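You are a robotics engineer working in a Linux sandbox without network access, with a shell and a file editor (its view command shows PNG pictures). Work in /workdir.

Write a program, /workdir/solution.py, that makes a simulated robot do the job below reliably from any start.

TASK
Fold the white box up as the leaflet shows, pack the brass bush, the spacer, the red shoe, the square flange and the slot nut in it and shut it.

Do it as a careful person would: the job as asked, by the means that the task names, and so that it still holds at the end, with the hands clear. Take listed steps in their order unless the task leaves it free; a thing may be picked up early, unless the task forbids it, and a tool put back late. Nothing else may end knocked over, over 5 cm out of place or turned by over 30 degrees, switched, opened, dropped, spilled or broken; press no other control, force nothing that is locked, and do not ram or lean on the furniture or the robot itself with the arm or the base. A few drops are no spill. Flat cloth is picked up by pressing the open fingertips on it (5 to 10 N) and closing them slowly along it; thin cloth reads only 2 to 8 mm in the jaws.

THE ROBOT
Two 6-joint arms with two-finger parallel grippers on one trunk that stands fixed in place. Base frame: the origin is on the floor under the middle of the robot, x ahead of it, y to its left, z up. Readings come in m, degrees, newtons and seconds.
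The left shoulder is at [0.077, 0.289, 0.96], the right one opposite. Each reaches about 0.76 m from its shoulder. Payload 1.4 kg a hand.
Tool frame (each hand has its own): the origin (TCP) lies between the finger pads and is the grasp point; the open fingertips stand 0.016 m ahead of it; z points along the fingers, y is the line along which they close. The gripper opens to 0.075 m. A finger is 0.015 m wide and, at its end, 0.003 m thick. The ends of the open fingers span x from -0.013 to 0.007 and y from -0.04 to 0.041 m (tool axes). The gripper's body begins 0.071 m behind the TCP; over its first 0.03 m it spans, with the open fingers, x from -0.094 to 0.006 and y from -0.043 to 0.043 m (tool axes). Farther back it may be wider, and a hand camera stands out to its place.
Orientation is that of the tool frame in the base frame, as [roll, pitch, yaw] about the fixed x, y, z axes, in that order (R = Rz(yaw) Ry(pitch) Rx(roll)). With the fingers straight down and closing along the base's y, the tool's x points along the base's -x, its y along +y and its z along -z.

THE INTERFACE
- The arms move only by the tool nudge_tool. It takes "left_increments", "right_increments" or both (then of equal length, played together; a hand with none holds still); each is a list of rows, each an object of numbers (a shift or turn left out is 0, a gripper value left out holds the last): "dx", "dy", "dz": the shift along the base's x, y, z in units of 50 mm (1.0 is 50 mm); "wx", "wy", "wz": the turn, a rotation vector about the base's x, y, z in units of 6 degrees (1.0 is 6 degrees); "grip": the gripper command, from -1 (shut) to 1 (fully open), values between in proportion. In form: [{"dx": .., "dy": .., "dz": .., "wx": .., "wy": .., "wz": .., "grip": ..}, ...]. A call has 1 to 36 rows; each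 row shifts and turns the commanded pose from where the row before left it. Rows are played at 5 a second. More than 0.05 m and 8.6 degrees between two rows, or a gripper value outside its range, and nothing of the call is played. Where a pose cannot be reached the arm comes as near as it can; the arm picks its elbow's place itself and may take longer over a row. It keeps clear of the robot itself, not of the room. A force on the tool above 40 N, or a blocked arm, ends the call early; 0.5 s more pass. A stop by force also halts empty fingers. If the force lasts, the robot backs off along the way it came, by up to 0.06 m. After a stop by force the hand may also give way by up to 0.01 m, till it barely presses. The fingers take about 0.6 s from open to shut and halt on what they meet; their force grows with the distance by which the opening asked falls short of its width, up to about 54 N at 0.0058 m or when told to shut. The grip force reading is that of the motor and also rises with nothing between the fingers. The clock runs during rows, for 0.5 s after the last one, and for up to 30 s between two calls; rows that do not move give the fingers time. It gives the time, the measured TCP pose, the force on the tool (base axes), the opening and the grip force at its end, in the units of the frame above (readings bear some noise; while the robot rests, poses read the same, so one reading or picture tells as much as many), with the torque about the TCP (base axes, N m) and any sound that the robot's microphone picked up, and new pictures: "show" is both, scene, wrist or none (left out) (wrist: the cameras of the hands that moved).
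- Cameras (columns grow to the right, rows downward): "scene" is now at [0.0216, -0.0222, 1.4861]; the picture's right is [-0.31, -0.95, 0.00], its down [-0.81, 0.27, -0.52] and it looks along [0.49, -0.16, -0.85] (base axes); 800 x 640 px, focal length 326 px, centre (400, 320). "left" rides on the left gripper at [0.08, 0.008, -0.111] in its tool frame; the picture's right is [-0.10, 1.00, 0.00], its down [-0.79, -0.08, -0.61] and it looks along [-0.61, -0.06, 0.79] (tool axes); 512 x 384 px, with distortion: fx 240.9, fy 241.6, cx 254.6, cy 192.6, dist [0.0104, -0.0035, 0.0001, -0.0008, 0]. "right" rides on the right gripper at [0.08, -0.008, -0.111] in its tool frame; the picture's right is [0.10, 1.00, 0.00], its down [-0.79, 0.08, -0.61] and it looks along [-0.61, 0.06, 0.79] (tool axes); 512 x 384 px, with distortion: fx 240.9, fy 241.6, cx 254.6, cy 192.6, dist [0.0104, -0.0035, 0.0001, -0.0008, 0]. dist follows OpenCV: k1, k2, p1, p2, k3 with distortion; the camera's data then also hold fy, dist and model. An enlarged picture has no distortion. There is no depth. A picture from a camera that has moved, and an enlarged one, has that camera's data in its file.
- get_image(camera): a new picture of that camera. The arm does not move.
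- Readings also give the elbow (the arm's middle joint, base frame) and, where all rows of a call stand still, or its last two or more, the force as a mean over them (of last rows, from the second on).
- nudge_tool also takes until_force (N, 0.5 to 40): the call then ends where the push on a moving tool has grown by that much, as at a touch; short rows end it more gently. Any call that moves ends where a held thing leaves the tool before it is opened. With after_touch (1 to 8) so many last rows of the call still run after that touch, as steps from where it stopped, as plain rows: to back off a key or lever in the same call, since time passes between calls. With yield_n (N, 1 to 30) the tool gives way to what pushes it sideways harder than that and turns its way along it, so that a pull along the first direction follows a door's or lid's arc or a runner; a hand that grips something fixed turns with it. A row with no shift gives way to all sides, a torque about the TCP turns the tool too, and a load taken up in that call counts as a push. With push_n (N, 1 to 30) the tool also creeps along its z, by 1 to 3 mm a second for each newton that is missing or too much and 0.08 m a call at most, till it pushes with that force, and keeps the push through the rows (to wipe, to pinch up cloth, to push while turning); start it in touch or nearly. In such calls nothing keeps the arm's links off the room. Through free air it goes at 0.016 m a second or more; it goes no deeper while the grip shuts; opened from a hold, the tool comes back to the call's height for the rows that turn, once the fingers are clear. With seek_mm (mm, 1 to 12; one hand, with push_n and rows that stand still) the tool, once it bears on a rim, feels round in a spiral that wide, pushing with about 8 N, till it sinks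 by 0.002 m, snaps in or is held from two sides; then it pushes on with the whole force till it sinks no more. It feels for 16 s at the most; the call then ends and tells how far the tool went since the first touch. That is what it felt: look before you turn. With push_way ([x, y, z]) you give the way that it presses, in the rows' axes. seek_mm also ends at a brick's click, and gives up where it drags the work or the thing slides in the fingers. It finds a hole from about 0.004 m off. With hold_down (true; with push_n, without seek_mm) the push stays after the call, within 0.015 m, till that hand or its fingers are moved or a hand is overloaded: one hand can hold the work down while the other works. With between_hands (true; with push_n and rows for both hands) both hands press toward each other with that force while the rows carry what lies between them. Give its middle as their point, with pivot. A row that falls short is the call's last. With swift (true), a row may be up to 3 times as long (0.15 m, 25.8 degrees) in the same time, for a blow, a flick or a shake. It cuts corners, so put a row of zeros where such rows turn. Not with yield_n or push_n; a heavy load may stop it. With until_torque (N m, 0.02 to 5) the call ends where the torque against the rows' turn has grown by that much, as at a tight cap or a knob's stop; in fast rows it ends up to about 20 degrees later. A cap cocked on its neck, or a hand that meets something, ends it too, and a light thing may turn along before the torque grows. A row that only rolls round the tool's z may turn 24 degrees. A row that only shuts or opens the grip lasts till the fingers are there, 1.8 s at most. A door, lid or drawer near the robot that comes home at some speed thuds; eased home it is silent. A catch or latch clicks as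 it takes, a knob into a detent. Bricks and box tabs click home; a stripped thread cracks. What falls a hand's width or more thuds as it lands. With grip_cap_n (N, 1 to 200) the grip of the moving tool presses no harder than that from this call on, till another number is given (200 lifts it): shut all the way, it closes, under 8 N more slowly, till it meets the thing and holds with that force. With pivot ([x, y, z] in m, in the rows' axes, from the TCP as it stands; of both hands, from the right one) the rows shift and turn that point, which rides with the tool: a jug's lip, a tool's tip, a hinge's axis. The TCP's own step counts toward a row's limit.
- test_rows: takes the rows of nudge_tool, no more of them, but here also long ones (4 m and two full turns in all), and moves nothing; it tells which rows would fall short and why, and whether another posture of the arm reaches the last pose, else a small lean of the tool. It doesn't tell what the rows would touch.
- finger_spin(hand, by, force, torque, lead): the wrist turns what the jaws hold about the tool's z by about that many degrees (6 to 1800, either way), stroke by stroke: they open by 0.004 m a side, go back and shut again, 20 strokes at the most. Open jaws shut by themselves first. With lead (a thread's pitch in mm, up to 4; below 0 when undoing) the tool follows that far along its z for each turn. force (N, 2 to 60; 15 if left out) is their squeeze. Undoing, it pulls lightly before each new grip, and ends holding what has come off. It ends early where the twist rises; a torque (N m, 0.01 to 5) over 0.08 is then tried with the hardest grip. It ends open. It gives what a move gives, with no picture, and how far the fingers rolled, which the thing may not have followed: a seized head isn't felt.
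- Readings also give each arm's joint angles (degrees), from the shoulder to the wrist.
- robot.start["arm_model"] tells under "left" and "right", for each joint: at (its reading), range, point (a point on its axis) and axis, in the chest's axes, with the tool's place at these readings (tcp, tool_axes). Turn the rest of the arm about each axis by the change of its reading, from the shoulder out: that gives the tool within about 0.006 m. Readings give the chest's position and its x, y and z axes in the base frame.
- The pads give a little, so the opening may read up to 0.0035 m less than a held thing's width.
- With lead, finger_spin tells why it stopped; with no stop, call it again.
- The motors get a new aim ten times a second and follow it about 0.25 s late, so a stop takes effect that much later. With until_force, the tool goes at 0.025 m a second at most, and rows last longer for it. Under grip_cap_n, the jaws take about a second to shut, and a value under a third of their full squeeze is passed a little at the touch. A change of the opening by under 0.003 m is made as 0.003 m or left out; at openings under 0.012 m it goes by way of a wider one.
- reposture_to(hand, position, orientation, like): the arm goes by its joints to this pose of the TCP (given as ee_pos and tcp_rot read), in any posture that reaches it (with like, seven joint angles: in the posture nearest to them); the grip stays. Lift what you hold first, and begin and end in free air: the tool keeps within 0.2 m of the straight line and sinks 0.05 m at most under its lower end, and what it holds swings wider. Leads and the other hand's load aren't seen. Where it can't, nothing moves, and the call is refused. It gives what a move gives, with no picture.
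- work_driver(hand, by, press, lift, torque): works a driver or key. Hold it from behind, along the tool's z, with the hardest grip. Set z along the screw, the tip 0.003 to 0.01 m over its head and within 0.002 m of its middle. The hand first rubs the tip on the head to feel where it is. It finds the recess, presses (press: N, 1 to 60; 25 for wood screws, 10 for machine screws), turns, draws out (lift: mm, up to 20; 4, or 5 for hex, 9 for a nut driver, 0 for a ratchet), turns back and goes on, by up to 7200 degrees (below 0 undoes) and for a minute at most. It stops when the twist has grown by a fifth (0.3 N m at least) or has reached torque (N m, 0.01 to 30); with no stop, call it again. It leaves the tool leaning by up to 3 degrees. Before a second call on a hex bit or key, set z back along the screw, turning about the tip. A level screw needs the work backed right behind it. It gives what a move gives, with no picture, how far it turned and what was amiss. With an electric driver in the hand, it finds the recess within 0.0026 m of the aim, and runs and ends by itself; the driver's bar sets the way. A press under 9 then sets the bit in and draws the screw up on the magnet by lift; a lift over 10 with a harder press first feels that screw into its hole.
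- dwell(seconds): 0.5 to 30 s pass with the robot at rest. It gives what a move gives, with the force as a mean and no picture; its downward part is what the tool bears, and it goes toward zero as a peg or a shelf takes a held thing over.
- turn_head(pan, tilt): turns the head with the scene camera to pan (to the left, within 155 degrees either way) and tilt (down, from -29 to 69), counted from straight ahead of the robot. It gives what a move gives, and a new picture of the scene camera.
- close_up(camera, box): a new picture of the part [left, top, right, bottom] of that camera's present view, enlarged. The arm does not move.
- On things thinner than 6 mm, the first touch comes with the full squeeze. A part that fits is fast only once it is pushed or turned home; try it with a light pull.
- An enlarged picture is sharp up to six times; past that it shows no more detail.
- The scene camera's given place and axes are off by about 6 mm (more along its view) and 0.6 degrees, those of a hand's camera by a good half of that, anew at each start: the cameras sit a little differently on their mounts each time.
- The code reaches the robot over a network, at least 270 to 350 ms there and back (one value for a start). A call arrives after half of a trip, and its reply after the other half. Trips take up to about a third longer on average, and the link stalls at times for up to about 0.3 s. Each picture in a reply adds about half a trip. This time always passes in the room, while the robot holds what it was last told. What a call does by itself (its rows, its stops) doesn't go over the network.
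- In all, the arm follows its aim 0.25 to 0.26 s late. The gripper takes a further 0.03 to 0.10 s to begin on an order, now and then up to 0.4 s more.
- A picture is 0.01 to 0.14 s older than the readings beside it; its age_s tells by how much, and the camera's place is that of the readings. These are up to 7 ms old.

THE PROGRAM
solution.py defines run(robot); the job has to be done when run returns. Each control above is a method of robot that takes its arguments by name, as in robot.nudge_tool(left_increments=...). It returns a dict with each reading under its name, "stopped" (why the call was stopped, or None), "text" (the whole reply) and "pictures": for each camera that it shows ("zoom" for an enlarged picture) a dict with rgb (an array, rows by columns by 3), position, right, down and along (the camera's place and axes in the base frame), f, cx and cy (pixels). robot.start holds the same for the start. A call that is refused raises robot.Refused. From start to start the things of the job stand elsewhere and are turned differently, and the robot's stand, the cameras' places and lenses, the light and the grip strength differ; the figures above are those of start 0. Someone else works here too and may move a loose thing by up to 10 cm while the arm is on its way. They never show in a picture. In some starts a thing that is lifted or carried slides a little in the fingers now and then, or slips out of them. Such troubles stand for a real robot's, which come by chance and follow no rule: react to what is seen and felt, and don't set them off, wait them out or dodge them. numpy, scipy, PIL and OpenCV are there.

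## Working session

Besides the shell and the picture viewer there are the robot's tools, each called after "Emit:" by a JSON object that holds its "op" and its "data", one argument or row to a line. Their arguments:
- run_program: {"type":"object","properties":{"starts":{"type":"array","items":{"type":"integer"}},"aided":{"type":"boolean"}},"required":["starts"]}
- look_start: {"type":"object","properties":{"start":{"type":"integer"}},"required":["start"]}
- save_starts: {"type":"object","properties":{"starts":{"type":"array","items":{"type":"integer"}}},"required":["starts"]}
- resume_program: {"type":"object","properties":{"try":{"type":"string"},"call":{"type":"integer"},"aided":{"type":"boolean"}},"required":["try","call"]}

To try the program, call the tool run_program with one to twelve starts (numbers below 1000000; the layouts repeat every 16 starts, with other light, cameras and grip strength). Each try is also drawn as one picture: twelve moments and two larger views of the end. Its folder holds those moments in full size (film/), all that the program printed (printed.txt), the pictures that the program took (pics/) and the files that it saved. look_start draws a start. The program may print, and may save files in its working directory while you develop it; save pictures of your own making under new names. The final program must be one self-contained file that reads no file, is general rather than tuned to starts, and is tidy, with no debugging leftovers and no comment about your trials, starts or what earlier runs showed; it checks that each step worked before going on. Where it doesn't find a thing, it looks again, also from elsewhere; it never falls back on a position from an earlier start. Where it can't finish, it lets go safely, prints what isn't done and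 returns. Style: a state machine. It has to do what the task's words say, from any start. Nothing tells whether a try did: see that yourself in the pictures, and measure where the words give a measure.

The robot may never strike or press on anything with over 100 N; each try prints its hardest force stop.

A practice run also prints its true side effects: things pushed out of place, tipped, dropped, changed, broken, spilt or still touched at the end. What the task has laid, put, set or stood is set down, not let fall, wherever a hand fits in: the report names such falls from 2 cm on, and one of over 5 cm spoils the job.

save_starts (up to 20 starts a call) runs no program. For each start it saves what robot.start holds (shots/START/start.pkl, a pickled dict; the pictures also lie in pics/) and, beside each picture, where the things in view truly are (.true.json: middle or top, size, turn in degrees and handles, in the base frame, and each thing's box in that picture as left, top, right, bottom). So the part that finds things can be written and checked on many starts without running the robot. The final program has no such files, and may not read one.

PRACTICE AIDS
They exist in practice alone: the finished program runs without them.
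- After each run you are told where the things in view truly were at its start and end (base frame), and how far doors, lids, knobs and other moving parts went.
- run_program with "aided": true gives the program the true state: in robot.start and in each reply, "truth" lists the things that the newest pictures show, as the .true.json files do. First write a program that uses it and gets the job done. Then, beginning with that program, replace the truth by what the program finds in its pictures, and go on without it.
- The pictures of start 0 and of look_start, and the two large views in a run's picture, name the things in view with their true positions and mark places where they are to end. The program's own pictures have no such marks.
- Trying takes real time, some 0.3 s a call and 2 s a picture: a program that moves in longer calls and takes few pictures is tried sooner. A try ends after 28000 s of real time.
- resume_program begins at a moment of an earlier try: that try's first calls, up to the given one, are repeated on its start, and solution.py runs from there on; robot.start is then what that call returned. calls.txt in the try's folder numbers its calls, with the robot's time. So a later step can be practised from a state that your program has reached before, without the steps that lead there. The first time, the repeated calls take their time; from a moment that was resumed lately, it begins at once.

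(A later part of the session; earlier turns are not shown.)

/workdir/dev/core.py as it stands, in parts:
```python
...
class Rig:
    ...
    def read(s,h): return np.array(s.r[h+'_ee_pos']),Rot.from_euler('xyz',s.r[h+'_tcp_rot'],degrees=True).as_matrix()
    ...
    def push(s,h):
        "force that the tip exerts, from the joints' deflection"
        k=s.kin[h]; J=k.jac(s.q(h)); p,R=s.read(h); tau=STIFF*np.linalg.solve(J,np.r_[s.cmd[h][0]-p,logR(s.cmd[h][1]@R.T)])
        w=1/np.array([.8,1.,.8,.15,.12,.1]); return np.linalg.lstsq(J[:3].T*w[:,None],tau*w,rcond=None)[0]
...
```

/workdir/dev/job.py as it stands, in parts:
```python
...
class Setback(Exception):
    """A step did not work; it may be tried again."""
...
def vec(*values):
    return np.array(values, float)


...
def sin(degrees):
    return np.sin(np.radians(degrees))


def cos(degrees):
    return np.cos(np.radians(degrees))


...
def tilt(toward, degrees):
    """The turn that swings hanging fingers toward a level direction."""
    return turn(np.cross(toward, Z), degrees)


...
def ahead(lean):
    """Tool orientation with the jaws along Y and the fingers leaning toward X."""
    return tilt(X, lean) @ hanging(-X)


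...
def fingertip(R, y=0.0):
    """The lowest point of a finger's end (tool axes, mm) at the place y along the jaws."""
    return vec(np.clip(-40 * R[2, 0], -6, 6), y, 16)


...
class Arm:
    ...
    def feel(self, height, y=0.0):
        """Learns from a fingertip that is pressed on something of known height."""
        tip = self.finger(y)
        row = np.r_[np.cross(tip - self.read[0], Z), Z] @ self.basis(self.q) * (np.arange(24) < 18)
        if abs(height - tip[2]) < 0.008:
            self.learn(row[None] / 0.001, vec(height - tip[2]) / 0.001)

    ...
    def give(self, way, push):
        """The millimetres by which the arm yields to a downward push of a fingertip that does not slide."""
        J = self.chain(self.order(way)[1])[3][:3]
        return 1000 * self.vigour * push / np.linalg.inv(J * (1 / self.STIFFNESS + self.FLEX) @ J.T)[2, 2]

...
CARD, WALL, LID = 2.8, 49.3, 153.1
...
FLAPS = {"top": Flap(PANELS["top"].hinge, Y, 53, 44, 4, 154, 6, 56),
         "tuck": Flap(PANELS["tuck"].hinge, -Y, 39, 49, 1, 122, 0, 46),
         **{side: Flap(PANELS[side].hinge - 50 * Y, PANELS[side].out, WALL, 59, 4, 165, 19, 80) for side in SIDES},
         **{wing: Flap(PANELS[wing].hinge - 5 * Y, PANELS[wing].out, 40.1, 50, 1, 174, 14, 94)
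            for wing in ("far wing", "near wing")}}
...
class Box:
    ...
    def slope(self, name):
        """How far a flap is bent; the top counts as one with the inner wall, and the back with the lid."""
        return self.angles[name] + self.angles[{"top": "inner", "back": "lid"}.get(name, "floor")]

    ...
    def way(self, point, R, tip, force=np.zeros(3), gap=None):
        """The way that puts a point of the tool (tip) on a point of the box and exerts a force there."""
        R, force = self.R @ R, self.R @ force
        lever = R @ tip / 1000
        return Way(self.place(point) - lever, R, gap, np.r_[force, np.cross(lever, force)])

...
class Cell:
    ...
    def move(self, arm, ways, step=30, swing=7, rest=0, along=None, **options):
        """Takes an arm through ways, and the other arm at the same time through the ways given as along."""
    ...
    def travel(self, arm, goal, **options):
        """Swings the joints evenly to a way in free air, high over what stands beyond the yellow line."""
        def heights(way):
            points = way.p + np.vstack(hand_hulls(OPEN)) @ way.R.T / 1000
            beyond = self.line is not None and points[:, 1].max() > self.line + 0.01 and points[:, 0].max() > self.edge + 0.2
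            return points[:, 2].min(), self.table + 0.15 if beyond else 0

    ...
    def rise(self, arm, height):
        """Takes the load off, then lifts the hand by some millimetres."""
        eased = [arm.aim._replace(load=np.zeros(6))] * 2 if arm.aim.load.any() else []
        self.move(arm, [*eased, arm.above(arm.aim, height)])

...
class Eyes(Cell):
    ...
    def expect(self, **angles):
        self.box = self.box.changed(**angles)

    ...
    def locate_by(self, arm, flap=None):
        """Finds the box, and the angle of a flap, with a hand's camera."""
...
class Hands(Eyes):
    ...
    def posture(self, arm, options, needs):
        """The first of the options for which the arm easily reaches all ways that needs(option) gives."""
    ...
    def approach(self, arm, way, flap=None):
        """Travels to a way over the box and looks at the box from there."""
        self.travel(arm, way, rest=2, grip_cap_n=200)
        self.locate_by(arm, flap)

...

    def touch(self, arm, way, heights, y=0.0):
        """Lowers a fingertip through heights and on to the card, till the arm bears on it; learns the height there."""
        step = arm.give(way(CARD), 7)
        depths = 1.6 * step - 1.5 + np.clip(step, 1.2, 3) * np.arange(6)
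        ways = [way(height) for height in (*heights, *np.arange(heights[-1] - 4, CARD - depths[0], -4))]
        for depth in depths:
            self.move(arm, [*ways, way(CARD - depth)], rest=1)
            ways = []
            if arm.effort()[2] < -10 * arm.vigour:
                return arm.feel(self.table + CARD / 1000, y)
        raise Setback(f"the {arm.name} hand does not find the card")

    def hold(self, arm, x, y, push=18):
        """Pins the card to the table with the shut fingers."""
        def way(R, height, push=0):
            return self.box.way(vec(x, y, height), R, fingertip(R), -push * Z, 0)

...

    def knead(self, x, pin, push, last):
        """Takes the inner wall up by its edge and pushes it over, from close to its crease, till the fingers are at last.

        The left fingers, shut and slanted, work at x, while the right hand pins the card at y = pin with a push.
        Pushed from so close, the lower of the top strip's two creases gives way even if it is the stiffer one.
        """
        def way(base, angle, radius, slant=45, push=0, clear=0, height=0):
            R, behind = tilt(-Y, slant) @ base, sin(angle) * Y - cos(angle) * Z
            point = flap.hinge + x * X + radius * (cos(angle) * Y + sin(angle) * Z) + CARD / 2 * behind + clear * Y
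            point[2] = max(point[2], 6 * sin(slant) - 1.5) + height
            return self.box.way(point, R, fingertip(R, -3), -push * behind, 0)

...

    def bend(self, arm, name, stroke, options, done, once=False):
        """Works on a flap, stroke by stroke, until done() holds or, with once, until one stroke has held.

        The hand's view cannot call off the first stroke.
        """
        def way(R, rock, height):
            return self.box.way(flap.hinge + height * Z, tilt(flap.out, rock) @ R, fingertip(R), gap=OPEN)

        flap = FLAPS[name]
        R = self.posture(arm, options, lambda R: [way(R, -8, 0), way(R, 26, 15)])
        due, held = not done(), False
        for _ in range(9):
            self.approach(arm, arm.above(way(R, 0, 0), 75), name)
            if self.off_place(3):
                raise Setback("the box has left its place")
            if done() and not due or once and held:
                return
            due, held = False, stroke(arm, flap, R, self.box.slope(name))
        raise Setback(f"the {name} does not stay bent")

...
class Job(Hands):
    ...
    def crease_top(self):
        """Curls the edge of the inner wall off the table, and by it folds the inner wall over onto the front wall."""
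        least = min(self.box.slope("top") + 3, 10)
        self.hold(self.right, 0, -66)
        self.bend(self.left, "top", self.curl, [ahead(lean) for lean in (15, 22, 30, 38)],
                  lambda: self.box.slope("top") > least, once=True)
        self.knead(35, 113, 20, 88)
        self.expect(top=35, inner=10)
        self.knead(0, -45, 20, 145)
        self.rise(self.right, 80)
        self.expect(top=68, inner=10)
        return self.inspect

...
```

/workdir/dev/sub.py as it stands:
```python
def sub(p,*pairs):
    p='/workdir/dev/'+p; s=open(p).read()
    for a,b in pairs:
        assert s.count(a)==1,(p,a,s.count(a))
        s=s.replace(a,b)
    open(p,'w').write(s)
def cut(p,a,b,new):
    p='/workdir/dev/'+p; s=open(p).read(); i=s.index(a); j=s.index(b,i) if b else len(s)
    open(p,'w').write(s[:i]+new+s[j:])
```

```bash
cd /workdir/runs; d=$(ls -d 124*); sed -E 's/KEYS.*//' $d/log.txt | cut -c1-170 | grep -v touch | tail -88
```

```text
== crease_top 282 645.1
284 by r [ 402.4 -110.7] -1.9 [0.96] box[-5 -7  1] -0  | 
285 hold:1072 r [  1 -64   3] g0.0 F [  0  -2 -18] ft19 box[-5 -7  1] -0   
287 by l [ 403.2 -109.6] -1.6 [0.96] box[-6 -9  1] -0  | 
290 curl:1135 l [  1 191  -3] [  1 116   1] g74.2 F [  0   3 -16] ft22 box[-6 -8  1] -0   
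291 curl:1144 l [  0 188  -2] [ -1 115   0] g72.7/7 F [  0  -1 -16] ft21 box[-6 -8  1] -0   
292 curl:1156 l [ -7 118   5] [ -6 174  35] g63.6/0 F [  2  -3 -18] ft20 box[-6 -8  1] -0 fF=84 far=88  
293 curl:1163 l [  1 120  60] [  1 192  79] g75.0 F [-1 -1  4] ft1 box[-6 -8  1] -0 fF=79 far=85  
295 by l [ 403.3 -110.1] -1.7 [0.96] box[-6 -7  1] -0  | 
298 curl:1135 l [  2 190  -2] [  2 116   2] g74.5 F [  0   3 -16] ft20 box[-6 -7  1] -0   
299 curl:1144 l [  1 180  -1] [  1 118   1] g61.8/6 F [  0  -1 -17] ft15 box[-6 -7  1] -0   
300 curl:1156 l [ -4 127   5] [ -3 175  32] g55.6/7 F [  0  -6 -17] ft20 box[-6 -7  1] -0 inner=22 top=15 fF=81  
301 curl:1163 l [  2 118  64] [  2 190  82] g75.0 F [ 0  0 -2] ft4 box[-6 -7  1] -0 inner=5 top=1 fF=79  
303 by l [ 403.3 -110.1] -1.7 [0.94] box[-6 -7  1] -0  | 
307 by r [ 399.7 -111.5] -2.2 [0.96] box[-3 -6  2] 0  | 
308 hold:1072 r [  2 115   3] g0.0 F [  0  -2 -21] ft16 box[-3 -6  1] 0   
310 by l [ 397.1 -110.1] -2.5 [0.93] box[ 0 -7  1] 1  | 
311 knead:1212 l [ 33 197  16] g0.0 F [  2  -5 -10] ft2 box[ 0 -7  1] 1   
312 knead:1212 l [ 33 197   4] g0.0 F [ 1 -3 -6] ft3 box[ 0 -7  1] 1   
313 knead:1213 l [ 36 173  13] g0.0 F [ 0 -2 -2] ft1 box[ 0 -7  1] 1   
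314 knead:1213 l [ 33 168  28] g0.0 F [ 1 -4 -3] ft2 box[ 0 -7  1] 1   
315 knead:1213 l [ 32 162  34] g0.0 F [ 1 -3 -2] ft1 box[ 0 -7  1] 1   
316 knead:1214 l [ 36 136  22] g0.0 F [ 0 -2  0] ft3 box[ 0 -7  1] 1   APART -2
317 knead:1214 l [ 34 117  40] g0.0 F [0 2 3] ft3 box[ 0 -7  1] 1   APART -11
318 knead:1214 l [ 30 111  43] g0.0 F [0 1 0] ft5 box[ 0 -7  1] 1   APART -15
319 knead:1214 l [ 29 109  40] g0.0 F [0 1 0] ft2 box[ 0 -7  1] 1   APART -17
320 knead:1214 l [ 29 109  40] g0.0 F [0 1 0] ft1 box[ 0 -7  1] 1   APART -17
321 knead:1216 l [ 35 137  19] g0.0 F [0 3 2] ft2 box[ 0 -7  1] 1   APART -1
322 knead:1216 l [ 35 146  14] g0.0 F [0 2 2] ft2 box[ 0 -7  1] 1   APART 8
323 knead:1216 l [ 35 168   7] g0.0 F [0 2 2] ft4 box[ 0 -7  1] 1   
324 knead:1216 l [ 36 184   6] g0.0 F [-1  3  3] ft3 box[ 0 -7  1] 1   
329 by r [ 401.9 -108.8] -1.8 [0.92] box[-5 -9  2] -0  | 
330 hold:1072 r [  0 -44   2] g0.0 F [  0  -2 -20] ft20 box[-5 -9  1] -0   
332 by l [ 401.9 -108.8] -1.8 [0.57, 0.57] box[-5 -9  1] -0  | 
SETBACK the left hand does not see the box as it should be
end {'back': 0.1, 'far': 84.7, 'near': 87.5, 'far back ear': -33.7, 'inner': 4.6, 'near back ear': -39.2, 'top': 0.8, 'near front ear': 82.0, 'far front ear': 79.4}
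```

```bash
cd /workdir/dev; cat > /tmp/e1.py <<'EOF'
exec(open('/workdir/dev/sub.py').read())
sub('src/e_job.py',
 ('''    def touch(self, arm, way, heights, y=0.0):
        """Lowers a fingertip through heights and on to the card, till the arm bears on it; learns the height there."""
        step = arm.give(way(CARD), 7)''','''    def touch(self, arm, way, heights, y=0.0, ground=CARD):
        """Lowers a fingertip through heights and on to the ground, till the arm bears on it; learns the height there."""
        step = arm.give(way(ground), 7)'''),
 ("np.arange(heights[-1] - 4, CARD - depths[0], -4)","np.arange(heights[-1] - 4, ground - depths[0], -4)"),
 ("way(CARD - depth)], rest=1)","way(ground - depth)], rest=1)"),
 ("return arm.feel(self.table + CARD / 1000, y)","return arm.feel(self.table + ground / 1000, y)"))
cut('src/e_job.py','        def way(base, angle, radius, slant=45','    def bend(self','''        def way(base, point, slant, force):
            R = tilt(-Y, slant) @ base
            return self.box.way(flap.hinge + x * X + point, R, fingertip(R, -3), force, 0)

        def by_edge(base, angle, push=0, clear=0, height=0):
            slant, under = np.interp(angle, (10, 45), (22, 45)), np.interp(angle, (0, 40), (3, 8))
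            y, z = flap.length * cos(angle) - under * sin(slant - 15), flap.length * sin(angle) - under
            low = 6 * sin(slant) - CARD / 2
            return way(base, vec(0, y + 2 + clear, max(z, low) + height), slant, -push * (Y + (z < low) * Z))

        def by_back(base, angle, push=0, clear=0):
            along, behind = cos(angle) * Y + sin(angle) * Z, sin(angle) * Y - cos(angle) * Z
            return way(base, np.interp(angle, (50, 145), (16, 19)) * along + CARD / 2 * behind + clear * Y, 45, -push * behind)

        arm, flap = self.left, FLAPS["top"]
        start = np.clip(self.box.slope("top") - 12, 0, 40)
        base = self.posture(arm, [ahead(lean) for lean in (15, 22, 8, 30)],
                            lambda R: [by_edge(R, 0, 0, 8, 70), by_edge(R, 0), by_back(R, last)])
        self.travel(arm, by_edge(base, start, 0, 20, 70))
        self.rise(self.right, 80)
        self.hold(self.right, 0, pin, 20)
        self.approach(arm, by_edge(base, start, 0, 8, 70))
        if start < 8:
            self.touch(arm, lambda height: by_edge(base, 0, 0, 8, height), (35, 14, 8), 3, 0)
        else:
            self.move(arm, [by_edge(base, start, 0, 8, height) for height in (35, 9, 0)])
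        self.move(arm, [by_edge(base, angle, 5) for angle in (start, start, start, *np.arange(start, 46, 7))], step=15)
        self.move(arm, [by_back(base, angle, np.interp(angle, (35, 60), (5, 12))) for angle in np.linspace(35, last, last // 9)],
                  step=10, rest=2)
        self.move(arm, [by_back(base, angle, 0, 2) for angle in np.linspace(last - 10, 30, 6)] + [by_back(base, 30, 0, 22)])
        self.rise(arm, 55)

''')
sub('src/e_job.py',("def knead(self, x, pin, push, last)","def knead(self, x, pin, last)"),(" at y = pin with a push."," at y = pin."))
sub('src/f_job.py',("""        self.knead(35, 113, 20, 88)
        self.expect(top=35, inner=10)
        self.knead(0, -45, 20, 145)
""","""        self.knead(35, 113, 88)
        self.expect(top=30, inner=10)
        self.locate_by(self.left, "top")
        if self.box.slope("top") < 24:
            raise Setback("the inner wall has not come up")
        self.knead(0, -45, 145)
"""))
EOF
python3 /tmp/e1.py; python3 -c "import harness"; grep -n "^BENDS" -A8 job.py
```

```text
521:BENDS = {**{side: [{side: angle} for angle in np.arange(0, 112, 2.5)]
522-            + [{side: angle, side + " front ear": ear, side + " back ear": ear}
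523-               for angle in np.arange(70, 101, 2.5) for ear in (-12, -25, -38)] for side in SIDES},
524-         "back": [{"back": back, "lid": lid} for back in range(0, 94, 3) for lid in range(0, 96, 4) if lid < back + 20],
525-         "top": [{"front": front, "top": min(0.9 * slope, 60 + slope / 7), "inner": slope - min(0.9 * slope, 60 + slope / 7)}
526-                 for front in range(0, 94, 5) for slope in range(0, 181, 5) if slope < 125 + front],
527-         **{name: [{name: angle} for angle in range(-60, 115, 3)] for name in PANELS if name.endswith(" ear")},
528-         **{name: [{name: angle} for angle in np.arange(0, 115, 2.5)] for name in LID_FLAPS}}
529-
```

Emit:
{"op": "resume_program", "data": {
  "try": "122_start47",
  "call": 282,
  "aided": true
}}

```text
start 47: the program ran to its end; ended at 865 s after 106 calls; force stops 0; side effects: none; picture: runs/125_start47/film.png
truly, at the start (base frame, m): white box middle [0.472, -0.233, 0.741], turned 158.0 degrees; brass bush middle [0.558, 0.155, 0.75], turned -80.0 degrees; white box inside top [0.471, -0.235, 0.743], turned 158.0 degrees; spacer middle [0.603, 0.045, 0.748], turned -55.0 degrees; red shoe middle [0.283, -0.074, 0.749], turned -85.0 degrees; square flange middle [0.473, 0.001, 0.748], turned -108.0 degrees; slot nut middle [0.484, 0.086, 0.75], turned 11.0 degrees; black collet nut middle [0.339, 0.479, 0.752], turned 0.0 degrees; black collet nut middle [0.339, 0.394, 0.752], turned 0.0 degrees; spring collet middle [0.459, 0.364, 0.762], turned 0.0 degrees; black collet nut middle [0.339, 0.309, 0.752], turned 0.0 degrees; white box right side middle [0.369, -0.192, 0.741], turned to 0.0 degrees (shut 90.0, open 0.0); white box right back ear middle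 [0.329, -0.29, 0.741], turned to 0.0 degrees (shut 90.0, open 0.0); spring collet middle [0.459, 0.309, 0.762], turned 0.0 degrees; countersink middle [0.559, 0.364, 0.788], turned 0.0 degrees; yellow marker ring middle [0.339, 0.699, 0.747], turned 0.0 degrees
truly, at the end (base frame, m): white box middle [0.396, -0.118, 0.741], turned 177.0 degrees; brass bush middle [0.558, 0.155, 0.75], turned -80.0 degrees; white box inside top [0.396, -0.12, 0.743], turned 177.0 degrees; spacer middle [0.46, 0.126, 0.748], turned -52.0 degrees; red shoe middle [0.306, 0.129, 0.749], turned -41.0 degrees; square flange middle [0.365, 0.127, 0.748], turned -22.0 degrees; slot nut middle [0.413, 0.129, 0.75], turned -21.0 degrees; black collet nut middle [0.339, 0.479, 0.752], turned 0.0 degrees; black collet nut middle [0.339, 0.394, 0.752], turned 0.0 degrees; white box lid flap middle [0.379, -0.421, 0.742], turned to 0.1 degrees (shut 90.0, open 0.0); white box right lid wing middle [0.283, -0.322, 0.742], turned to 0.4 degrees (shut 90.0, open 0.0); black collet nut middle [0.339, 0.309, 0.752], turned 0.0 degrees; yellow marker ring middle [0.339, 0.699, 0.747], turned 0.0 degrees; spring collet middle [0.459, 0.364, 0.762], turned 0.0 degrees; white box lid middle [0.384, -0.325, 0.742], turned to -0.0 degrees (shut 90.0, open 0.0); spring collet middle [0.459, 0.309, 0.762], turned 0.0 degrees
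truly, parts that move: white box right side turns from 90 (shut) to 0 (open) degrees: 0 at the start, 0 to 90.4 on the way, 90.4 at the end; white box right back ear turns from 90 (shut) to 0 (open) degrees: 0 at the start, -39.3 to 0 on the way, -39.1 at the end; white box lid flap turns from 90 (shut) to 0 (open) degrees: 0.2 at the start, 0.1 to 0.2 on the way, 0.1 at the end; white box right lid wing turns from 90 (shut) to 0 (open) degrees: 0.5 at the start, 0.4 to 0.5 on the way, 0.4 at the end; white box lid turns from 90 (shut) to 0 (open) degrees: -0.2 at the start, -0.2 to -0 on the way, -0 at the end; white box back wall turns from 90 (shut) to 0 (open) degrees: 0.1 at the start, 0 to 0.6 on the way, 0 at the end; white box left back ear turns from 90 (shut) to 0 (open) degrees: -33.7 at the start, -33.7 to -33.6 on the way, -33.6 at the end; white box left side turns from 90 (shut) to 0 (open) degrees: 84.7 at the start, 83.4 to 90.6 on the way, 88.9 at the end
```

```bash
cd /workdir/runs; d=$(ls -d 125*); sed -E 's/KEYS.*//' $d/log.txt | cut -c1-170 | awk '/knead|curl/{f=1} f' | tail -98
```

```text
290 curl:1135 l [  3 189  -2] [  2 115   2] g74.2 F [  0   3 -17] ft21 box[-6 -7  1] -0   
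291 curl:1144 l [  1 181  -2] [  0 119   1] g61.6/4 F [  0  -1 -16] ft20 box[-6 -7  1] -0   
292 curl:1156 l [ -4 127   5] [ -3 175  33] g55.6/7 F [  0  -6 -17] ft20 box[-6 -7  1] -0 inner=18 top=19 fF=83 far=86  
293 curl:1163 l [  0 114  61] [ -1 186  80] g75.0 F [0 0 0] ft5 box[-6 -7  1] -0 inner=2 top=4 fF=79 far=85  
295 by l [ 403.5 -109.9] -1.7 [0.94] box[-6 -7  1] -0  | 
299 by r [ 400.  -111.8] -2.2 [0.96] box[-3 -5  2] 0  | 
300 hold:1072 r [  3 115   2] g0.0 F [ -1  -3 -18] ft18 box[-3 -5  1] 0   
302 by l [ 397.1 -110.3] -2.2 [0.93] box[ 0 -7  1] 0  | 
303 touch:1057 l [ 33 195  -1] g0.0 F [ 1 -2 -4] ft3 box[ 0 -7  1] 0   
304 touch:1057 l [ 34 195  -2] g0.0 F [ 2 -4 -9] ft11 box[ 0 -7  1] 0   
305 touch:1057 l [ 34 195  -2] g0.0 F [  2  -6 -13] ft16 box[ 0 -7  1] 0   
306 knead:1219 l [ 30 185   0] g0.0 F [ 0 -3 -2] ft6 box[ 0 -7  1] 0   
307 knead:1219 l [ 29 185   1] g0.0 F [ 1 -4  3] ft4 box[ 0 -7  1] 0 top=4 inner=3  
308 knead:1219 l [ 30 180  17] g0.0 F [ 1 -6  0] ft3 box[ 0 -7  1] 0 top=14 inner=11  
309 knead:1219 l [ 30 175  26] g0.0 F [  2 -11  -3] ft7 box[ 0 -7  1] 0 top=19 inner=17  
310 knead:1220 l [ 34 151  19] g0.0 F [ 1 -8 -2] ft7 box[-1 -8  2] -1 top=33 inner=18  APART 12
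311 knead:1220 l [ 36 140  19] g0.0 F [ 1 -9  2] ft7 box[-1 -8  2] -1 top=50  APART -1
312 knead:1220 l [ 36 122  35] g0.0 F [-1 -4  2] ft5 box[-1 -9  2] -1 inner=16 top=87  APART -11
313 knead:1220 l [ 36 122  32] g0.0 F [ 0 -8 -2] ft10 box[-1 -9  2] -1 inner=15 top=88  APART -12
314 knead:1220 l [ 36 122  31] g0.0 F [-1 -7 -1] ft9 box[-1 -9  2] -1   APART -12
315 knead:1222 l [ 36 139  18] g0.0 F [ 0  0 -1] ft2 box[-1 -9  2] -1 top=56 inner=8  APART 1
316 knead:1222 l [ 36 147  15] g0.0 F [ 1 -3 -3] ft2 box[-1 -9  2] -1 top=48 inner=7  APART 9
317 knead:1222 l [ 37 170   8] g0.0 F [ 0 -1 -1] ft3 box[-1 -9  2] -1   
319 by l [ 401.6 -113.6] -2.4 [0.94] box[-5 -6  2] -1  | 
323 by r [ 400.5 -110.7] -2.4 [0.96] box[-4 -7  2] -1  | 
324 hold:1072 r [  1 -45   2] g0.0 F [  0  -1 -21] ft24 box[-4 -7  1] -1   
326 by l [ 400.9 -115.5] -2.2 [0.86] box[-5 -3  1] -1  | 
327 knead:1218 l [ -1 178  34] g0.0 F [0 2 2] ft2 box[-5 -3  1] -1   
328 knead:1218 l [  0 178  26] g0.0 F [0 1 1] ft1 box[-5 -3  1] -1   
329 knead:1219 l [ -1 161  32] g0.0 F [-1  3  3] ft3 box[-5 -3  1] -1   
330 knead:1219 l [ -1 161  32] g0.0 F [-1  4  4] ft2 box[-5 -3  1] -1   
331 knead:1220 l [  0 145  22] g0.0 F [ 0 -1  1] ft2 box[-5 -3  1] -1 inner=8 top=57 front=2  
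332 knead:1220 l [  1 131  26] g0.0 F [ 0 -2  3] ft4 box[-5 -3  1] -1 inner=10 top=82 front=9  
333 knead:1220 l [ -1 118  36] g0.0 F [-1  0  2] ft3 box[-5 -3  1] -1 inner=12 top=96 front=10  
334 knead:1220 l [  0 115  33] g0.0 F [-1 -1  0] ft4 box[-5 -3  1] -1 top=105 front=8  
335 knead:1220 l [  0 113  26] g0.0 F [-1  0 -2] ft4 box[-5 -3  1] -1 top=117 front=-0  
336 knead:1220 l [  0 109  19] g0.0 F [-1  3 -4] ft7 box[-5 -3  1] -1 top=133 nF=86 fF=86  
337 knead:1220 l [  1 109  16] g0.0 F [-1  2 -5] ft6 box[-5 -3  1] -1 top=139 nF=89 fF=89  
338 knead:1222 l [  1 116  19] g0.0 F [0 4 0] ft2 box[-5 -3  1] -1 inner=11 top=126 nF=82 fF=81  
339 knead:1222 l [  0 139  14] g0.0 F [0 3 3] ft2 box[-5 -3  1] -1 inner=7 top=75 fF=79  
340 knead:1222 l [  2 167   4] g0.0 F [-2  7  6] ft3 box[-5 -3  1] -1   
== inspect 342 754.0
345 locate [ 401.9 -110.6] -2.7 [0.98] box[-6 -8  1] -0  | 
== raise_front 347 764.3
349 by r [ 400.4 -109.8] -2.5 [0.94] box[-4 -8  1] -0  | 
350 hold:1072 r [  3 -29   3] g0.0 F [ -1  -2 -18] ft17 box[-4 -8  1] -0   
352 by l [ 402.5 -112. ] -2.4 [0.93] box[-6 -6  1] -1  | 
353 raise_front:1548 l [  0 138  28] g2.5/20 F [0 0 0] ft1 box[-6 -6  1] -1 inner=5 top=69  
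354 raise_front:1549 l [ -1 105  62] g2.5/20 F [ 0 -2  4] ft7 box[-6 -6  1] -1 top=64 front=44 nF=83 far=83 near=86  
355 raise_front:1550 l [  0 107  91] [  0 147  92] g40.0/0 F [-1  0  3] ft1 box[-6 -6  1] -1 top=69 front=19 nF=82  
== inspect 357 796.6
360 locate [ 402.  -110.6] -2.6 [0.96] box[-6 -8  1] -0  | 
== roll_front 362 806.6
364 by r [ 400.9 -111.6] -2.6 [0.95] box[-5 -7  1] -0  | 
365 hold:1072 r [  0 -58   3] g0.0 F [  0  -2 -18] ft19 box[-5 -7  1] -0   
367 by l [ 404.  -114.3] -2.5 [0.9] box[-8 -4  1] -1  | 
368 roll_front:1568 l [-4 86 29] [-4 32 80] g75.0 F [ 0 -4  4] ft6 box[-8 -4  2] -1 top=68 front=84 fF=95 nF=89 near=84  
369 roll_front:1573 l [-3 86 32] [-2 54 62] g43.3/1 F [ 0 -4  1] ft3 box[-8 -4  1] -1 front=87 fF=94 nF=93  
370 roll_front:1574 l [-2 56 17] [-2 85 17] g28.5/3 F [ 0 -4 -9] ft9 box[-8 -4  1] -1 inner=51 front=91 top=99 fF=92 nF=92 far=91  
373 roll_front:1576 l [-2 58 13] [-2 83 13] g24.9/2 F [ 0 -1 -2] ft7 box[-8 -4  1] -1 inner=57 fF=90 nF=90  STOP:row 2 (left hand): the held thing left the tool; the comm
376 roll_front:1579 l [-1 74 13] [-1 82 14] g8.5/59 F [0 0 1] ft5 box[-8 -4  2] -1 inner=108 top=72 near=90  STOP:row 3 (left hand): the held thing left the tool; the com
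377 roll_front:1580 l [ 0 74 10] [ 0 84 11] g9.5/6 F [ 0 -1 -8] ft7 box[-8 -4  1] -1 inner=100 top=81 far=89 click, click 
378 roll_front:1587 l [-1 66 20] [-1 90 20] g24.4/0 F [0 1 6] ft7 box[-8 -4  1] -1 inner=98 front=90  
== inspect 380 848.7
382 anchor left [-0.3  0.4  0.6  0.4  0.   0.1] [-0.5  1.   0.2  0.3  0.2  0.2] 1.0
384 anchor right [-0.7 -0.  -1.2 -0.2 -0.4  0.1] [ 1.1 -0.1  0.4 -0.2 -0.2  0.4] 1.0
385 locate [ 402.2 -110.7] -2.9 [0.94] box[-6 -8  1] -0  | 
== fold_back_ears 387 861.2
end {'tuck': 0.1, 'near wing': 0.4, 'lid': -0.0}
```

```bash
cd /workdir; cat solution.py; wc dev/src/*; ls runs | tail -5
```

```text
import sys; sys.path.insert(0,'/workdir/dev'); import harness
def run(robot): harness.run(robot,setbacks=0,resume=('122_start47',282),state='crease_top',stop='fold_back_ears',fine={'knead':3},most=8)
  279  1497 11605 dev/src/a_base.py
  199  1417 10316 dev/src/b_box.py
  220  1794 13785 dev/src/c_vision.py
  178  1015  9518 dev/src/d_cell.py
  126   802  6906 dev/src/d_eyes.py
  403  3237 24296 dev/src/e_job.py
  342  2228 18328 dev/src/f_job.py
 1747 11990 94754 total
122_start50
122_start53
123_start47
124_start47
125_start47
```

```bash
cd /workdir/dev; cat src/f_job.py
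```

```text
# ------------------------------------------------------------------------------------------ states

class Job(Hands):
    """The states of the job. Each does one step and returns the next state."""

    def survey(self):
        """Finds the blank, the free part of the table and the parts, and picks where to work."""
        for arm in self.arms:
            self.park(arm)
        self.find_blank()
        self.find_line()
        self.goal = Box(np.clip(0.41, self.edge + 0.088, self.edge + 0.18), min(-0.11, self.line - 0.26), 2, self.table)
        self.calibrate(self.right, [(x, y, 110, turn(Z, heading) @ ahead(lean)) for x, y, heading, lean in (
            (-60, -120, 0, 0), (-60, -60, 50, 15), (-90, -40, -30, 15))])
        level = self.box.R.T
        self.calibrate(self.left, [(x, y, 120, level @ turn(Z, heading) @ ahead(lean)) for x, y, heading, lean in (
            (-30, 260, -80, 10), (-90, 190, -45, 20), (-20, 180, -70, 35), (-130, 150, -15, 25))])
        return self.inspect

    def inspect(self):
        """Looks at the box and the parts with the arms out of the way, and picks the step that is due."""
        for arm in self.arms:
            self.park(arm)
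        self.locate()
        bent = self.box.angles
        self.latched = self.latched and bent["front"] > 70
        if not self.latched:
            self.find_parts()
            if self.in_the_way():
                return self.make_room
            if self.off_place(1 if bent["far"] < 25 else 1.6):
                return self.place_blank
            steps = ((self.measured, self.measure),
                     (all(self.is_set(side, 6) for side in SIDES), self.fold_sides),
                     (min(bent["far front ear"], bent["near front ear"]) > 65, self.fold_front_ears),
                     (self.is_set("top"), self.crease_top),
                     (bent["front"] > 7, self.raise_front),
                     (False, self.roll_front))
        elif self.box.slope("back") > 166 and min(bent[name] for name in LID_FLAPS) > 65:
            return None if self.pressed and self.box.slope("back") > 174 else self.press_lid
        elif self.box.slope("back") > 60:
            return self.shut
        else:
            self.find_parts()
            steps = ((not self.off_place(1.6), self.place_blank),
                     (min(bent["far back ear"], bent["near back ear"]) > 76, self.fold_back_ears),
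                     (all(self.is_set(name, 3) for name in LID_FLAPS), self.fold_lid_flaps),
                     (False, self.pack))
        return next(state for done, state in steps if not done)

    def in_the_way(self):
        return sorted((name for name, spot in self.parts.items() if spot.p[1] < self.goal.origin[1] + 0.232),
                      key=lambda name: -self.parts[name].p[1])

    def make_room(self):
        """Sets a part aside that stands where the blank is to be folded."""
        rows = np.arange(self.goal.origin[1] + 0.245, self.line - 0.01, 0.075)[:2]
        places = [vec(x, y, self.table) for y in rows for x in self.edge + 0.036 + 0.012 * np.arange(26)]
        places.sort(key=lambda place: abs(place[0] - 0.42) + place[1])
        if not any(self.set_aside(name, places) for name in self.in_the_way()):
            raise Setback(f"no hand can move the {self.in_the_way()[0]} aside")
        return self.inspect

    def place_blank(self):
        """Drags the blank to where both arms reach it, or turns it there about a pinned point."""
        pivot = vec(0, 60 if self.box.angles["front"] < 45 else 15, 0)
        shift, spin = self.goal.place(pivot) - self.box.place(pivot), self.goal.yaw - self.box.yaw
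        if np.linalg.norm(shift) > 0.02 or abs(spin) < 3:
            self.drag(pivot, shift, 0)
        else:
            self.hold(self.left, *pivot[:2], 4)
            self.drag(pivot, 0 * shift, spin)
            self.rise(self.left, 80)
        return self.inspect

    def measure(self):
        """Learns the errors of both arms in the postures in which they will work."""
        right, left = (functools.partial(self.inward, arm) for arm in (self.right, self.left))
        self.calibrate(self.right, [
            (0, -230, 90, right(0)), (-90, -200, 80, tilt(-X, 10) @ right(5)), (-90, -60, 110, right(20)),
            (90, -60, 110, tilt(X, 12) @ right(25)), (0, -270, 90, tilt(Y, 15) @ ahead(15))])
        self.calibrate(self.left, [
            (-40, 140, 110, tilt(-Y, 10) @ ahead(15)), (-90, 130, 100, left(10)), (0, 100, 110, left(25)),
            (90, 110, 110, tilt(X, 20) @ left(25)), (0, 80, 100, tilt(-Y, 35) @ ahead(15)),
            (-60, 40, 100, turn(Z, 40) @ left(25)), (0, 150, 80, ahead(25))])
        self.measured = True
        return self.inspect

    def fold_sides(self):
        """Curls both sides up, then presses them flat, so that they spring back to upright."""
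        arm = self.right
        for side in SIDES:
            self.bend(arm, side, self.curl, [self.inward(arm, lean) for lean in (10, 20, 0)],
                      lambda: self.box.angles[side] > 58)
        self.park(arm)
        self.hold(self.left, 0, 66)
        for side in SIDES:
            self.bend(arm, side, self.sweep, [self.inward(arm, lean) for lean in (28, 20, 38)], lambda: self.is_set(side))
        self.rise(self.left, 80)
        return self.inspect

    def fold_front_ears(self):
        self.hold(self.right, 0, -60)
        for side in SIDES:
            if self.box.angles[side + " front ear"] < 70:
                self.fold_ear(self.left, side, "front", 152)
        self.rise(self.right, 80)
        return self.inspect

    def crease_top(self):
        """Curls the edge of the inner wall off the table, and by it folds the inner wall over onto the front wall."""
        least = min(self.box.slope("top") + 3, 10)
        self.hold(self.right, 0, -66)
        self.bend(self.left, "top", self.curl, [ahead(lean) for lean in (15, 22, 30, 38)],
                  lambda: self.box.slope("top") > least, once=True)
        self.knead(35, 113, 88)
        self.expect(top=30, inner=10)
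        self.locate_by(self.left, "top")
        if self.box.slope("top") < 24:
            raise Setback("the inner wall has not come up")
        self.knead(0, -45, 145)
        self.rise(self.right, 80)
        self.expect(top=68, inner=10)
        return self.inspect

    def raise_front(self):
        """Lifts the front wall by the inner wall, so that a finger can get under it."""
        def way(option, front, gap, clear=0, pull=0):
            base, share = option
            lean = min(self.box.slope("top"), 74) - 90 + share * front
            R = tilt(Y, lean) @ base
            foot = PANELS["front"].hinge + WALL * (cos(front) * Y + sin(front) * Z)
            return self.box.way(foot + (28 + clear) * (cos(lean) * Z - sin(lean) * Y), R, fingertip(R),
                                pull * (cos(front) * Z - sin(front) * Y), gap)

        arm = self.left
        self.hold(self.right, 0, -32)
        options = [(ahead(lean), share) for share in (0.8, 0.6, 0.4) for lean in (18, 26, 34)]
        option = self.posture(arm, options, lambda option: [way(option, 0, 40, 60), way(option, 0, 40), way(option, 48, 40)])
        self.approach(arm, way(option, 0, 40, 60))
        self.move(arm, [way(option, 0, 40), way(option, 0, 0)], rest=4, grip_cap_n=20)
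        self.move(arm, [way(option, front, None, pull=2) for front in (10, 20, 30, 40, 48)], rest=2)
        self.move(arm, [way(option, 35, None), way(option, 22, None)] + [way(option, 22, 40)] * 3
                  + [way(option, 22, 40, 45)], grip_cap_n=200)
        self.rise(arm, 25)
        self.rise(self.right, 80)
        self.expect(front=20)
        return self.inspect

    def roll_front(self):
        """Pushes the front wall up, rolls the inner wall down over the ears and squeezes its tabs into the slots."""
        def way(base, y, height, gap, push=4, slant=45, down=0, jaws=None):
            R = tilt(-Y, slant) @ base
            return self.box.way(vec(0, y, height), R, fingertip(R, gap / 2), -push * Y - down * Z, gap if jaws is None else jaws)

        arm = self.left
        self.hold(self.right, 0, -60)
        base = self.posture(arm, [ahead(lean) for lean in (10, 18, 26, 34)], lambda R: [
            way(R, 130, 3, OPEN), way(R, 81, 38, OPEN), way(R, 83, 5, 10, slant=0), way(R, 83, 80, 30, slant=0)])
        self.approach(arm, way(base, 150, 75, OPEN, 0))
        self.move(arm, [way(base, y, height, OPEN, push) for y, height, push in (
            (146, 12, 0), (143, 1, 0), (127, 1, 1), (118, 5, 4), (110, 16, 4), (102, 26, 4), (92, 32, 4), (81, 35, 4))],
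            step=15, rest=2)
        if self.box.local(arm.finger(OPEN / 2))[1] > 102:
            raise Setback("the front wall has not come up")
        self.move(arm, [way(base, 82, 35, gap, 3) for gap in (66, 58, 50, 43)])
        self.move(arm, [way(base, 83, height, gap, 3, slant, down) for slant, gap, height, down in (
            (33, 39, 31, 1), (20, 36, 26, 3), (10, 33, 22, 6), (0, 30, 17, 10))], swing=5)
        self.move(arm, [way(base, 83, 17, gap, 1, 0, 7) for gap in (26, 26, 25)])
        heard = self.clicks
        for cap in (6, 4, 8):
            self.move(arm, [way(base, 84, 13, 24, 0, 0)] * 2 + [way(base, 83, 14, 10, 0, -2, jaws=0)], rest=4, grip_cap_n=200)
            self.move(arm, [way(base, 83, 11, 10, 0, 0, 8, jaws=0)], rest=5, grip_cap_n=cap)
            if self.clicks > heard:
                break
        else:
            raise Setback("the tabs have not clicked home")
        self.latched = True
        self.expect(front=90, top=85, inner=94, far=90, near=90, **{side + " front ear": 90 for side in SIDES})
        self.move(arm, [way(base, 90, 25, 24, 0, 0)], grip_cap_n=200)
        self.rise(arm, 80)
        self.rise(self.right, 80)
        return self.inspect

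    def fold_back_ears(self):
        self.clamp()
        for side in SIDES:
            if self.box.angles[side + " back ear"] < 80:
                self.fold_ear(self.right, side, "back", 156)
        self.unclamp()
        return self.inspect

    def fold_lid_flaps(self):
        """Sets the wings so far in that they enter by themselves; the tuck keeps its spring, which holds the lid."""
        name = next(name for name in LID_FLAPS if not self.is_set(name))
        options = [ahead(lean) for lean in (10, 18, 26)] if name == "tuck" else [
            self.inward(self.right, lean) for lean in (0, 10, -10)]
        self.bend(self.right, name, self.curl, options, lambda: self.is_set(name))
        return self.inspect

    def pack(self):
        """Lays one more part in the box. One that no hand can bring to its place is first fetched nearer."""
        def fetch(name):
            return min(np.linalg.norm(self.parts[name].p - place) for place in relay) > 0.02 and self.set_aside(name, relay)

        def astray(name):
            return np.linalg.norm(self.box.local(self.parts[name].p)[:2] - PARTS[name].slot) > 10

        relay = [self.box.place(vec(x, y, 0)) for y in (160, 200) for x in (-20, 30, -50)]
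        for name in PARTS:
            if name in self.unsettled or not self.packed(name):
                if self.lay_in(name, 7) or not self.packed(name, slack=12) and fetch(name) or self.lay_in(name, 130):
                    return self.inspect
        if all(self.packed(name, slack=9) for name in PARTS):
            return self.shut
        if any(self.lay_in(name, 7) for name in filter(self.packed, PARTS) if astray(name)):
            return self.inspect
        raise Setback("no hand can bring the remaining parts into the box")

    def shut(self):
        """Takes the lid over until the wings are in, and holds it there with one right finger, the other behind the box.

        Until the lid is nearly down it is pushed far from its crease, where the box does not slide away.
        """
        arm, light, self.pressed = self.right, self.box.slope("back") < 100, False
        if light:
            self.clamp()
        if self.box.slope("back") < 18:
            self.lift_lid()
        rest = min(self.box.slope("back"), 140)
        R, flat = self.posture(arm, [[tilt(Y, slant) @ ahead(lean) for slant in (34, 16)] for lean in (10, 0, 20, 30)],
                               lambda option: [self.on_lid(option[0], swing, 118) for swing in (rest, 89, 157)]
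                               + [self.on_lid(option[1], 157, 62, OPEN)])
        start = self.on_lid(R, rest, 118, away=30)
        self.travel(arm, arm.above(start, 70))
        self.move(arm, [start] + [self.on_lid(R, swing, 118, push=int(swing > 90)) for swing in np.arange(rest, 101, 6)],
                  step=15, rest=1)
        if light:
            self.unclamp()
        self.move(arm, [self.on_lid(R, swing, 118, push=1) for swing in np.arange(157, max(rest, 100), -5)[::-1]], step=15)
        self.move(arm, [self.on_lid(flat, 157, 62, gap, 2) for gap in (0, 15, 30, 45, 60, OPEN, OPEN)], step=10, rest=2)
        self.expect(back=90, lid=63, **{side + " back ear": 90 for side in SIDES})
        self.locate()
        self.move(arm, [self.on_lid(R, 155, 66, OPEN, 2)], step=10, swing=4, rest=2)
        self.locate()
        return self.tuck_in

    def lift_lid(self):
        """Lifts the lid by its far wing, so that a finger can get under it."""
        def way(R, angle, gap, height=0):
            along, up = sin(angle) * Z - cos(angle) * Y, cos(angle) * Z + sin(angle) * Y
            return self.box.way(PANELS["back"].hinge + 79 * X + 150 * along + 22 * up + height * Z, R, vec(0, 0, 8), gap=gap)

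        arm, first = self.right, self.box.angles["back"]
        options = [tilt(X, tip) @ self.inward(arm, lean) for tip in (5, 10) for lean in (10, 0, 20)]
        R = self.posture(arm, options, lambda R: [way(R, 0, 30), way(R, 0, 30, 70), way(R, 65, 30), way(R, 65, 30, 50)])
        self.approach(arm, way(R, first, 30, 70))
        self.move(arm, [way(R, first, 30)] * 2 + [way(R, first, 0)], rest=5, grip_cap_n=8)
        self.move(arm, [way(R, angle, None) for angle in np.arange(first + 5, 70, 6)], step=15, rest=1)
        self.move(arm, [way(R, angle, None) for angle in range(60, 30, -6)] + [way(R, 32, 30)] * 3, step=15, grip_cap_n=200)
        self.rise(arm, 90)
        self.park(arm)
        self.expect(back=18, lid=6)
        self.locate()

    def tuck_in(self):
        """The left fingers fold the tuck down by its edge and guide it in, while the right hand presses the lid."""
        def guide(R, y, z, push=0):
            return self.box.way(vec(0, y, z), R, fingertip(R, -3), -push * Y, 0)

        def straddle(swing, push, backing):
            return self.on_lid(tilt(Y, 0.8 * (155 - swing)) @ base, swing, 67 + 0.15 * (swing - 155), OPEN, push, 0, backing)

        arm, swing, base = self.left, np.clip(self.box.slope("back"), 146, 160), self.box.R.T @ self.right.aim.R
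        crease = PANELS["back"].hinge + WALL * Z + LID * turn(-X, swing) @ -Y
        slopes = np.linspace(swing + self.box.angles["tuck"], 275, 7)
        path = [crease + FLAPS["tuck"].length * turn(-X, slope) @ -Y - 13 * Z for slope in slopes]
        R = self.posture(arm, [tilt(-Y, 25) @ ahead(lean) for lean in (18, 26, 34)],
                         lambda R: [guide(R, 120, 110), guide(R, 60, 55)])
        self.travel(arm, guide(R, path[0][1] + 25, path[0][2]))
        self.move(arm, [guide(R, y, z, push) for (_, y, z), push in zip(path, np.linspace(0, 3, 7))], step=8, rest=2,
                  along=[straddle(swing + 3, push, push - 1) for push in np.linspace(2, 3.5, 7)])
        self.move(arm, [guide(R, y, z, 3) for y, z in ((58, 64), (61, 60), (64, 59), (69, 59))], step=8, rest=2,
                  along=[straddle(swing, 6, 2.5) for swing in (163, 167, 171, 174)])
        self.move(arm, [guide(R, 78, 60), guide(R, 95, 66)], along=[straddle(174, 4, 1), straddle(175, 4, 0)])
        self.move(self.right, [straddle(180, 5, 0)], rest=3)
        self.rise(self.right, 60)
        self.rise(arm, 60)
        self.expect(back=88, lid=92, tuck=88)
        return self.inspect

    def press_lid(self):
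        """Presses the lid down until it is level with the front wall, on which the other finger comes to stand."""
        def way(R, height, push=0):
            return self.box.way(vec(0, 76, height), R, fingertip(R, 15), -push * Z, 30)

        arm, top = self.left, WALL + CARD
        R = self.posture(arm, [tilt(Y, 3) @ ahead(lean) for lean in (18, 26, 34)], lambda R: [way(R, top), way(R, top + 55)])
        self.travel(arm, way(R, top + 55), grip_cap_n=200)
        self.move(arm, [way(R, top + height) for height in (24, 16, 8, 4, 0, -3)] + [way(R, top - 1, 10)], rest=4)
        self.pressed = self.box.local(arm.finger(15))[2] < top + 6
        self.rise(arm, 55)
        if not self.pressed:
            raise Setback("the lid does not go down")
        self.expect(back=88, lid=92)
        return self.inspect

    def recover(self):
        self.let_go()
        return self.inspect if self.goal else self.survey

    def give_up(self):
        """Lets go, takes the hands clear and tells what is not done."""
        for step in (self.let_go, *(functools.partial(self.park, arm) for arm in self.arms)):
            with contextlib.suppress(*TROUBLES):
                step()
        folding = [] if self.latched else ["folding the box up"]
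        packing = [f"packing the {name}" for name in PARTS if folding or not self.packed(name, slack=9)]
        print("Not done:", ", ".join([*folding, *packing, "shutting the box"]))


# What a state may end with and still be tried again: a setback, or a reckoning that an odd picture has upset.
TROUBLES = Setback, ArithmeticError, LookupError, ValueError, cv2.error

# How often a state may be entered before the job is given up; 8 times if it is not named.
PATIENCE = {"inspect": 100, "recover": 24, "make_room": 16, "pack": 24, "place_blank": 12, "fold_lid_flaps": 12}


def run(robot):
    job, visits = Job(robot), Counter()
    state = job.survey
    while state:
        visits[state.__name__] += 1
        if visits[state.__name__] > PATIENCE.get(state.__name__, 8):
            state = job.give_up
        try:
            state = state()
        except TROUBLES as trouble:
            print(f"{state.__name__}: {trouble}")
            state = job.recover
```

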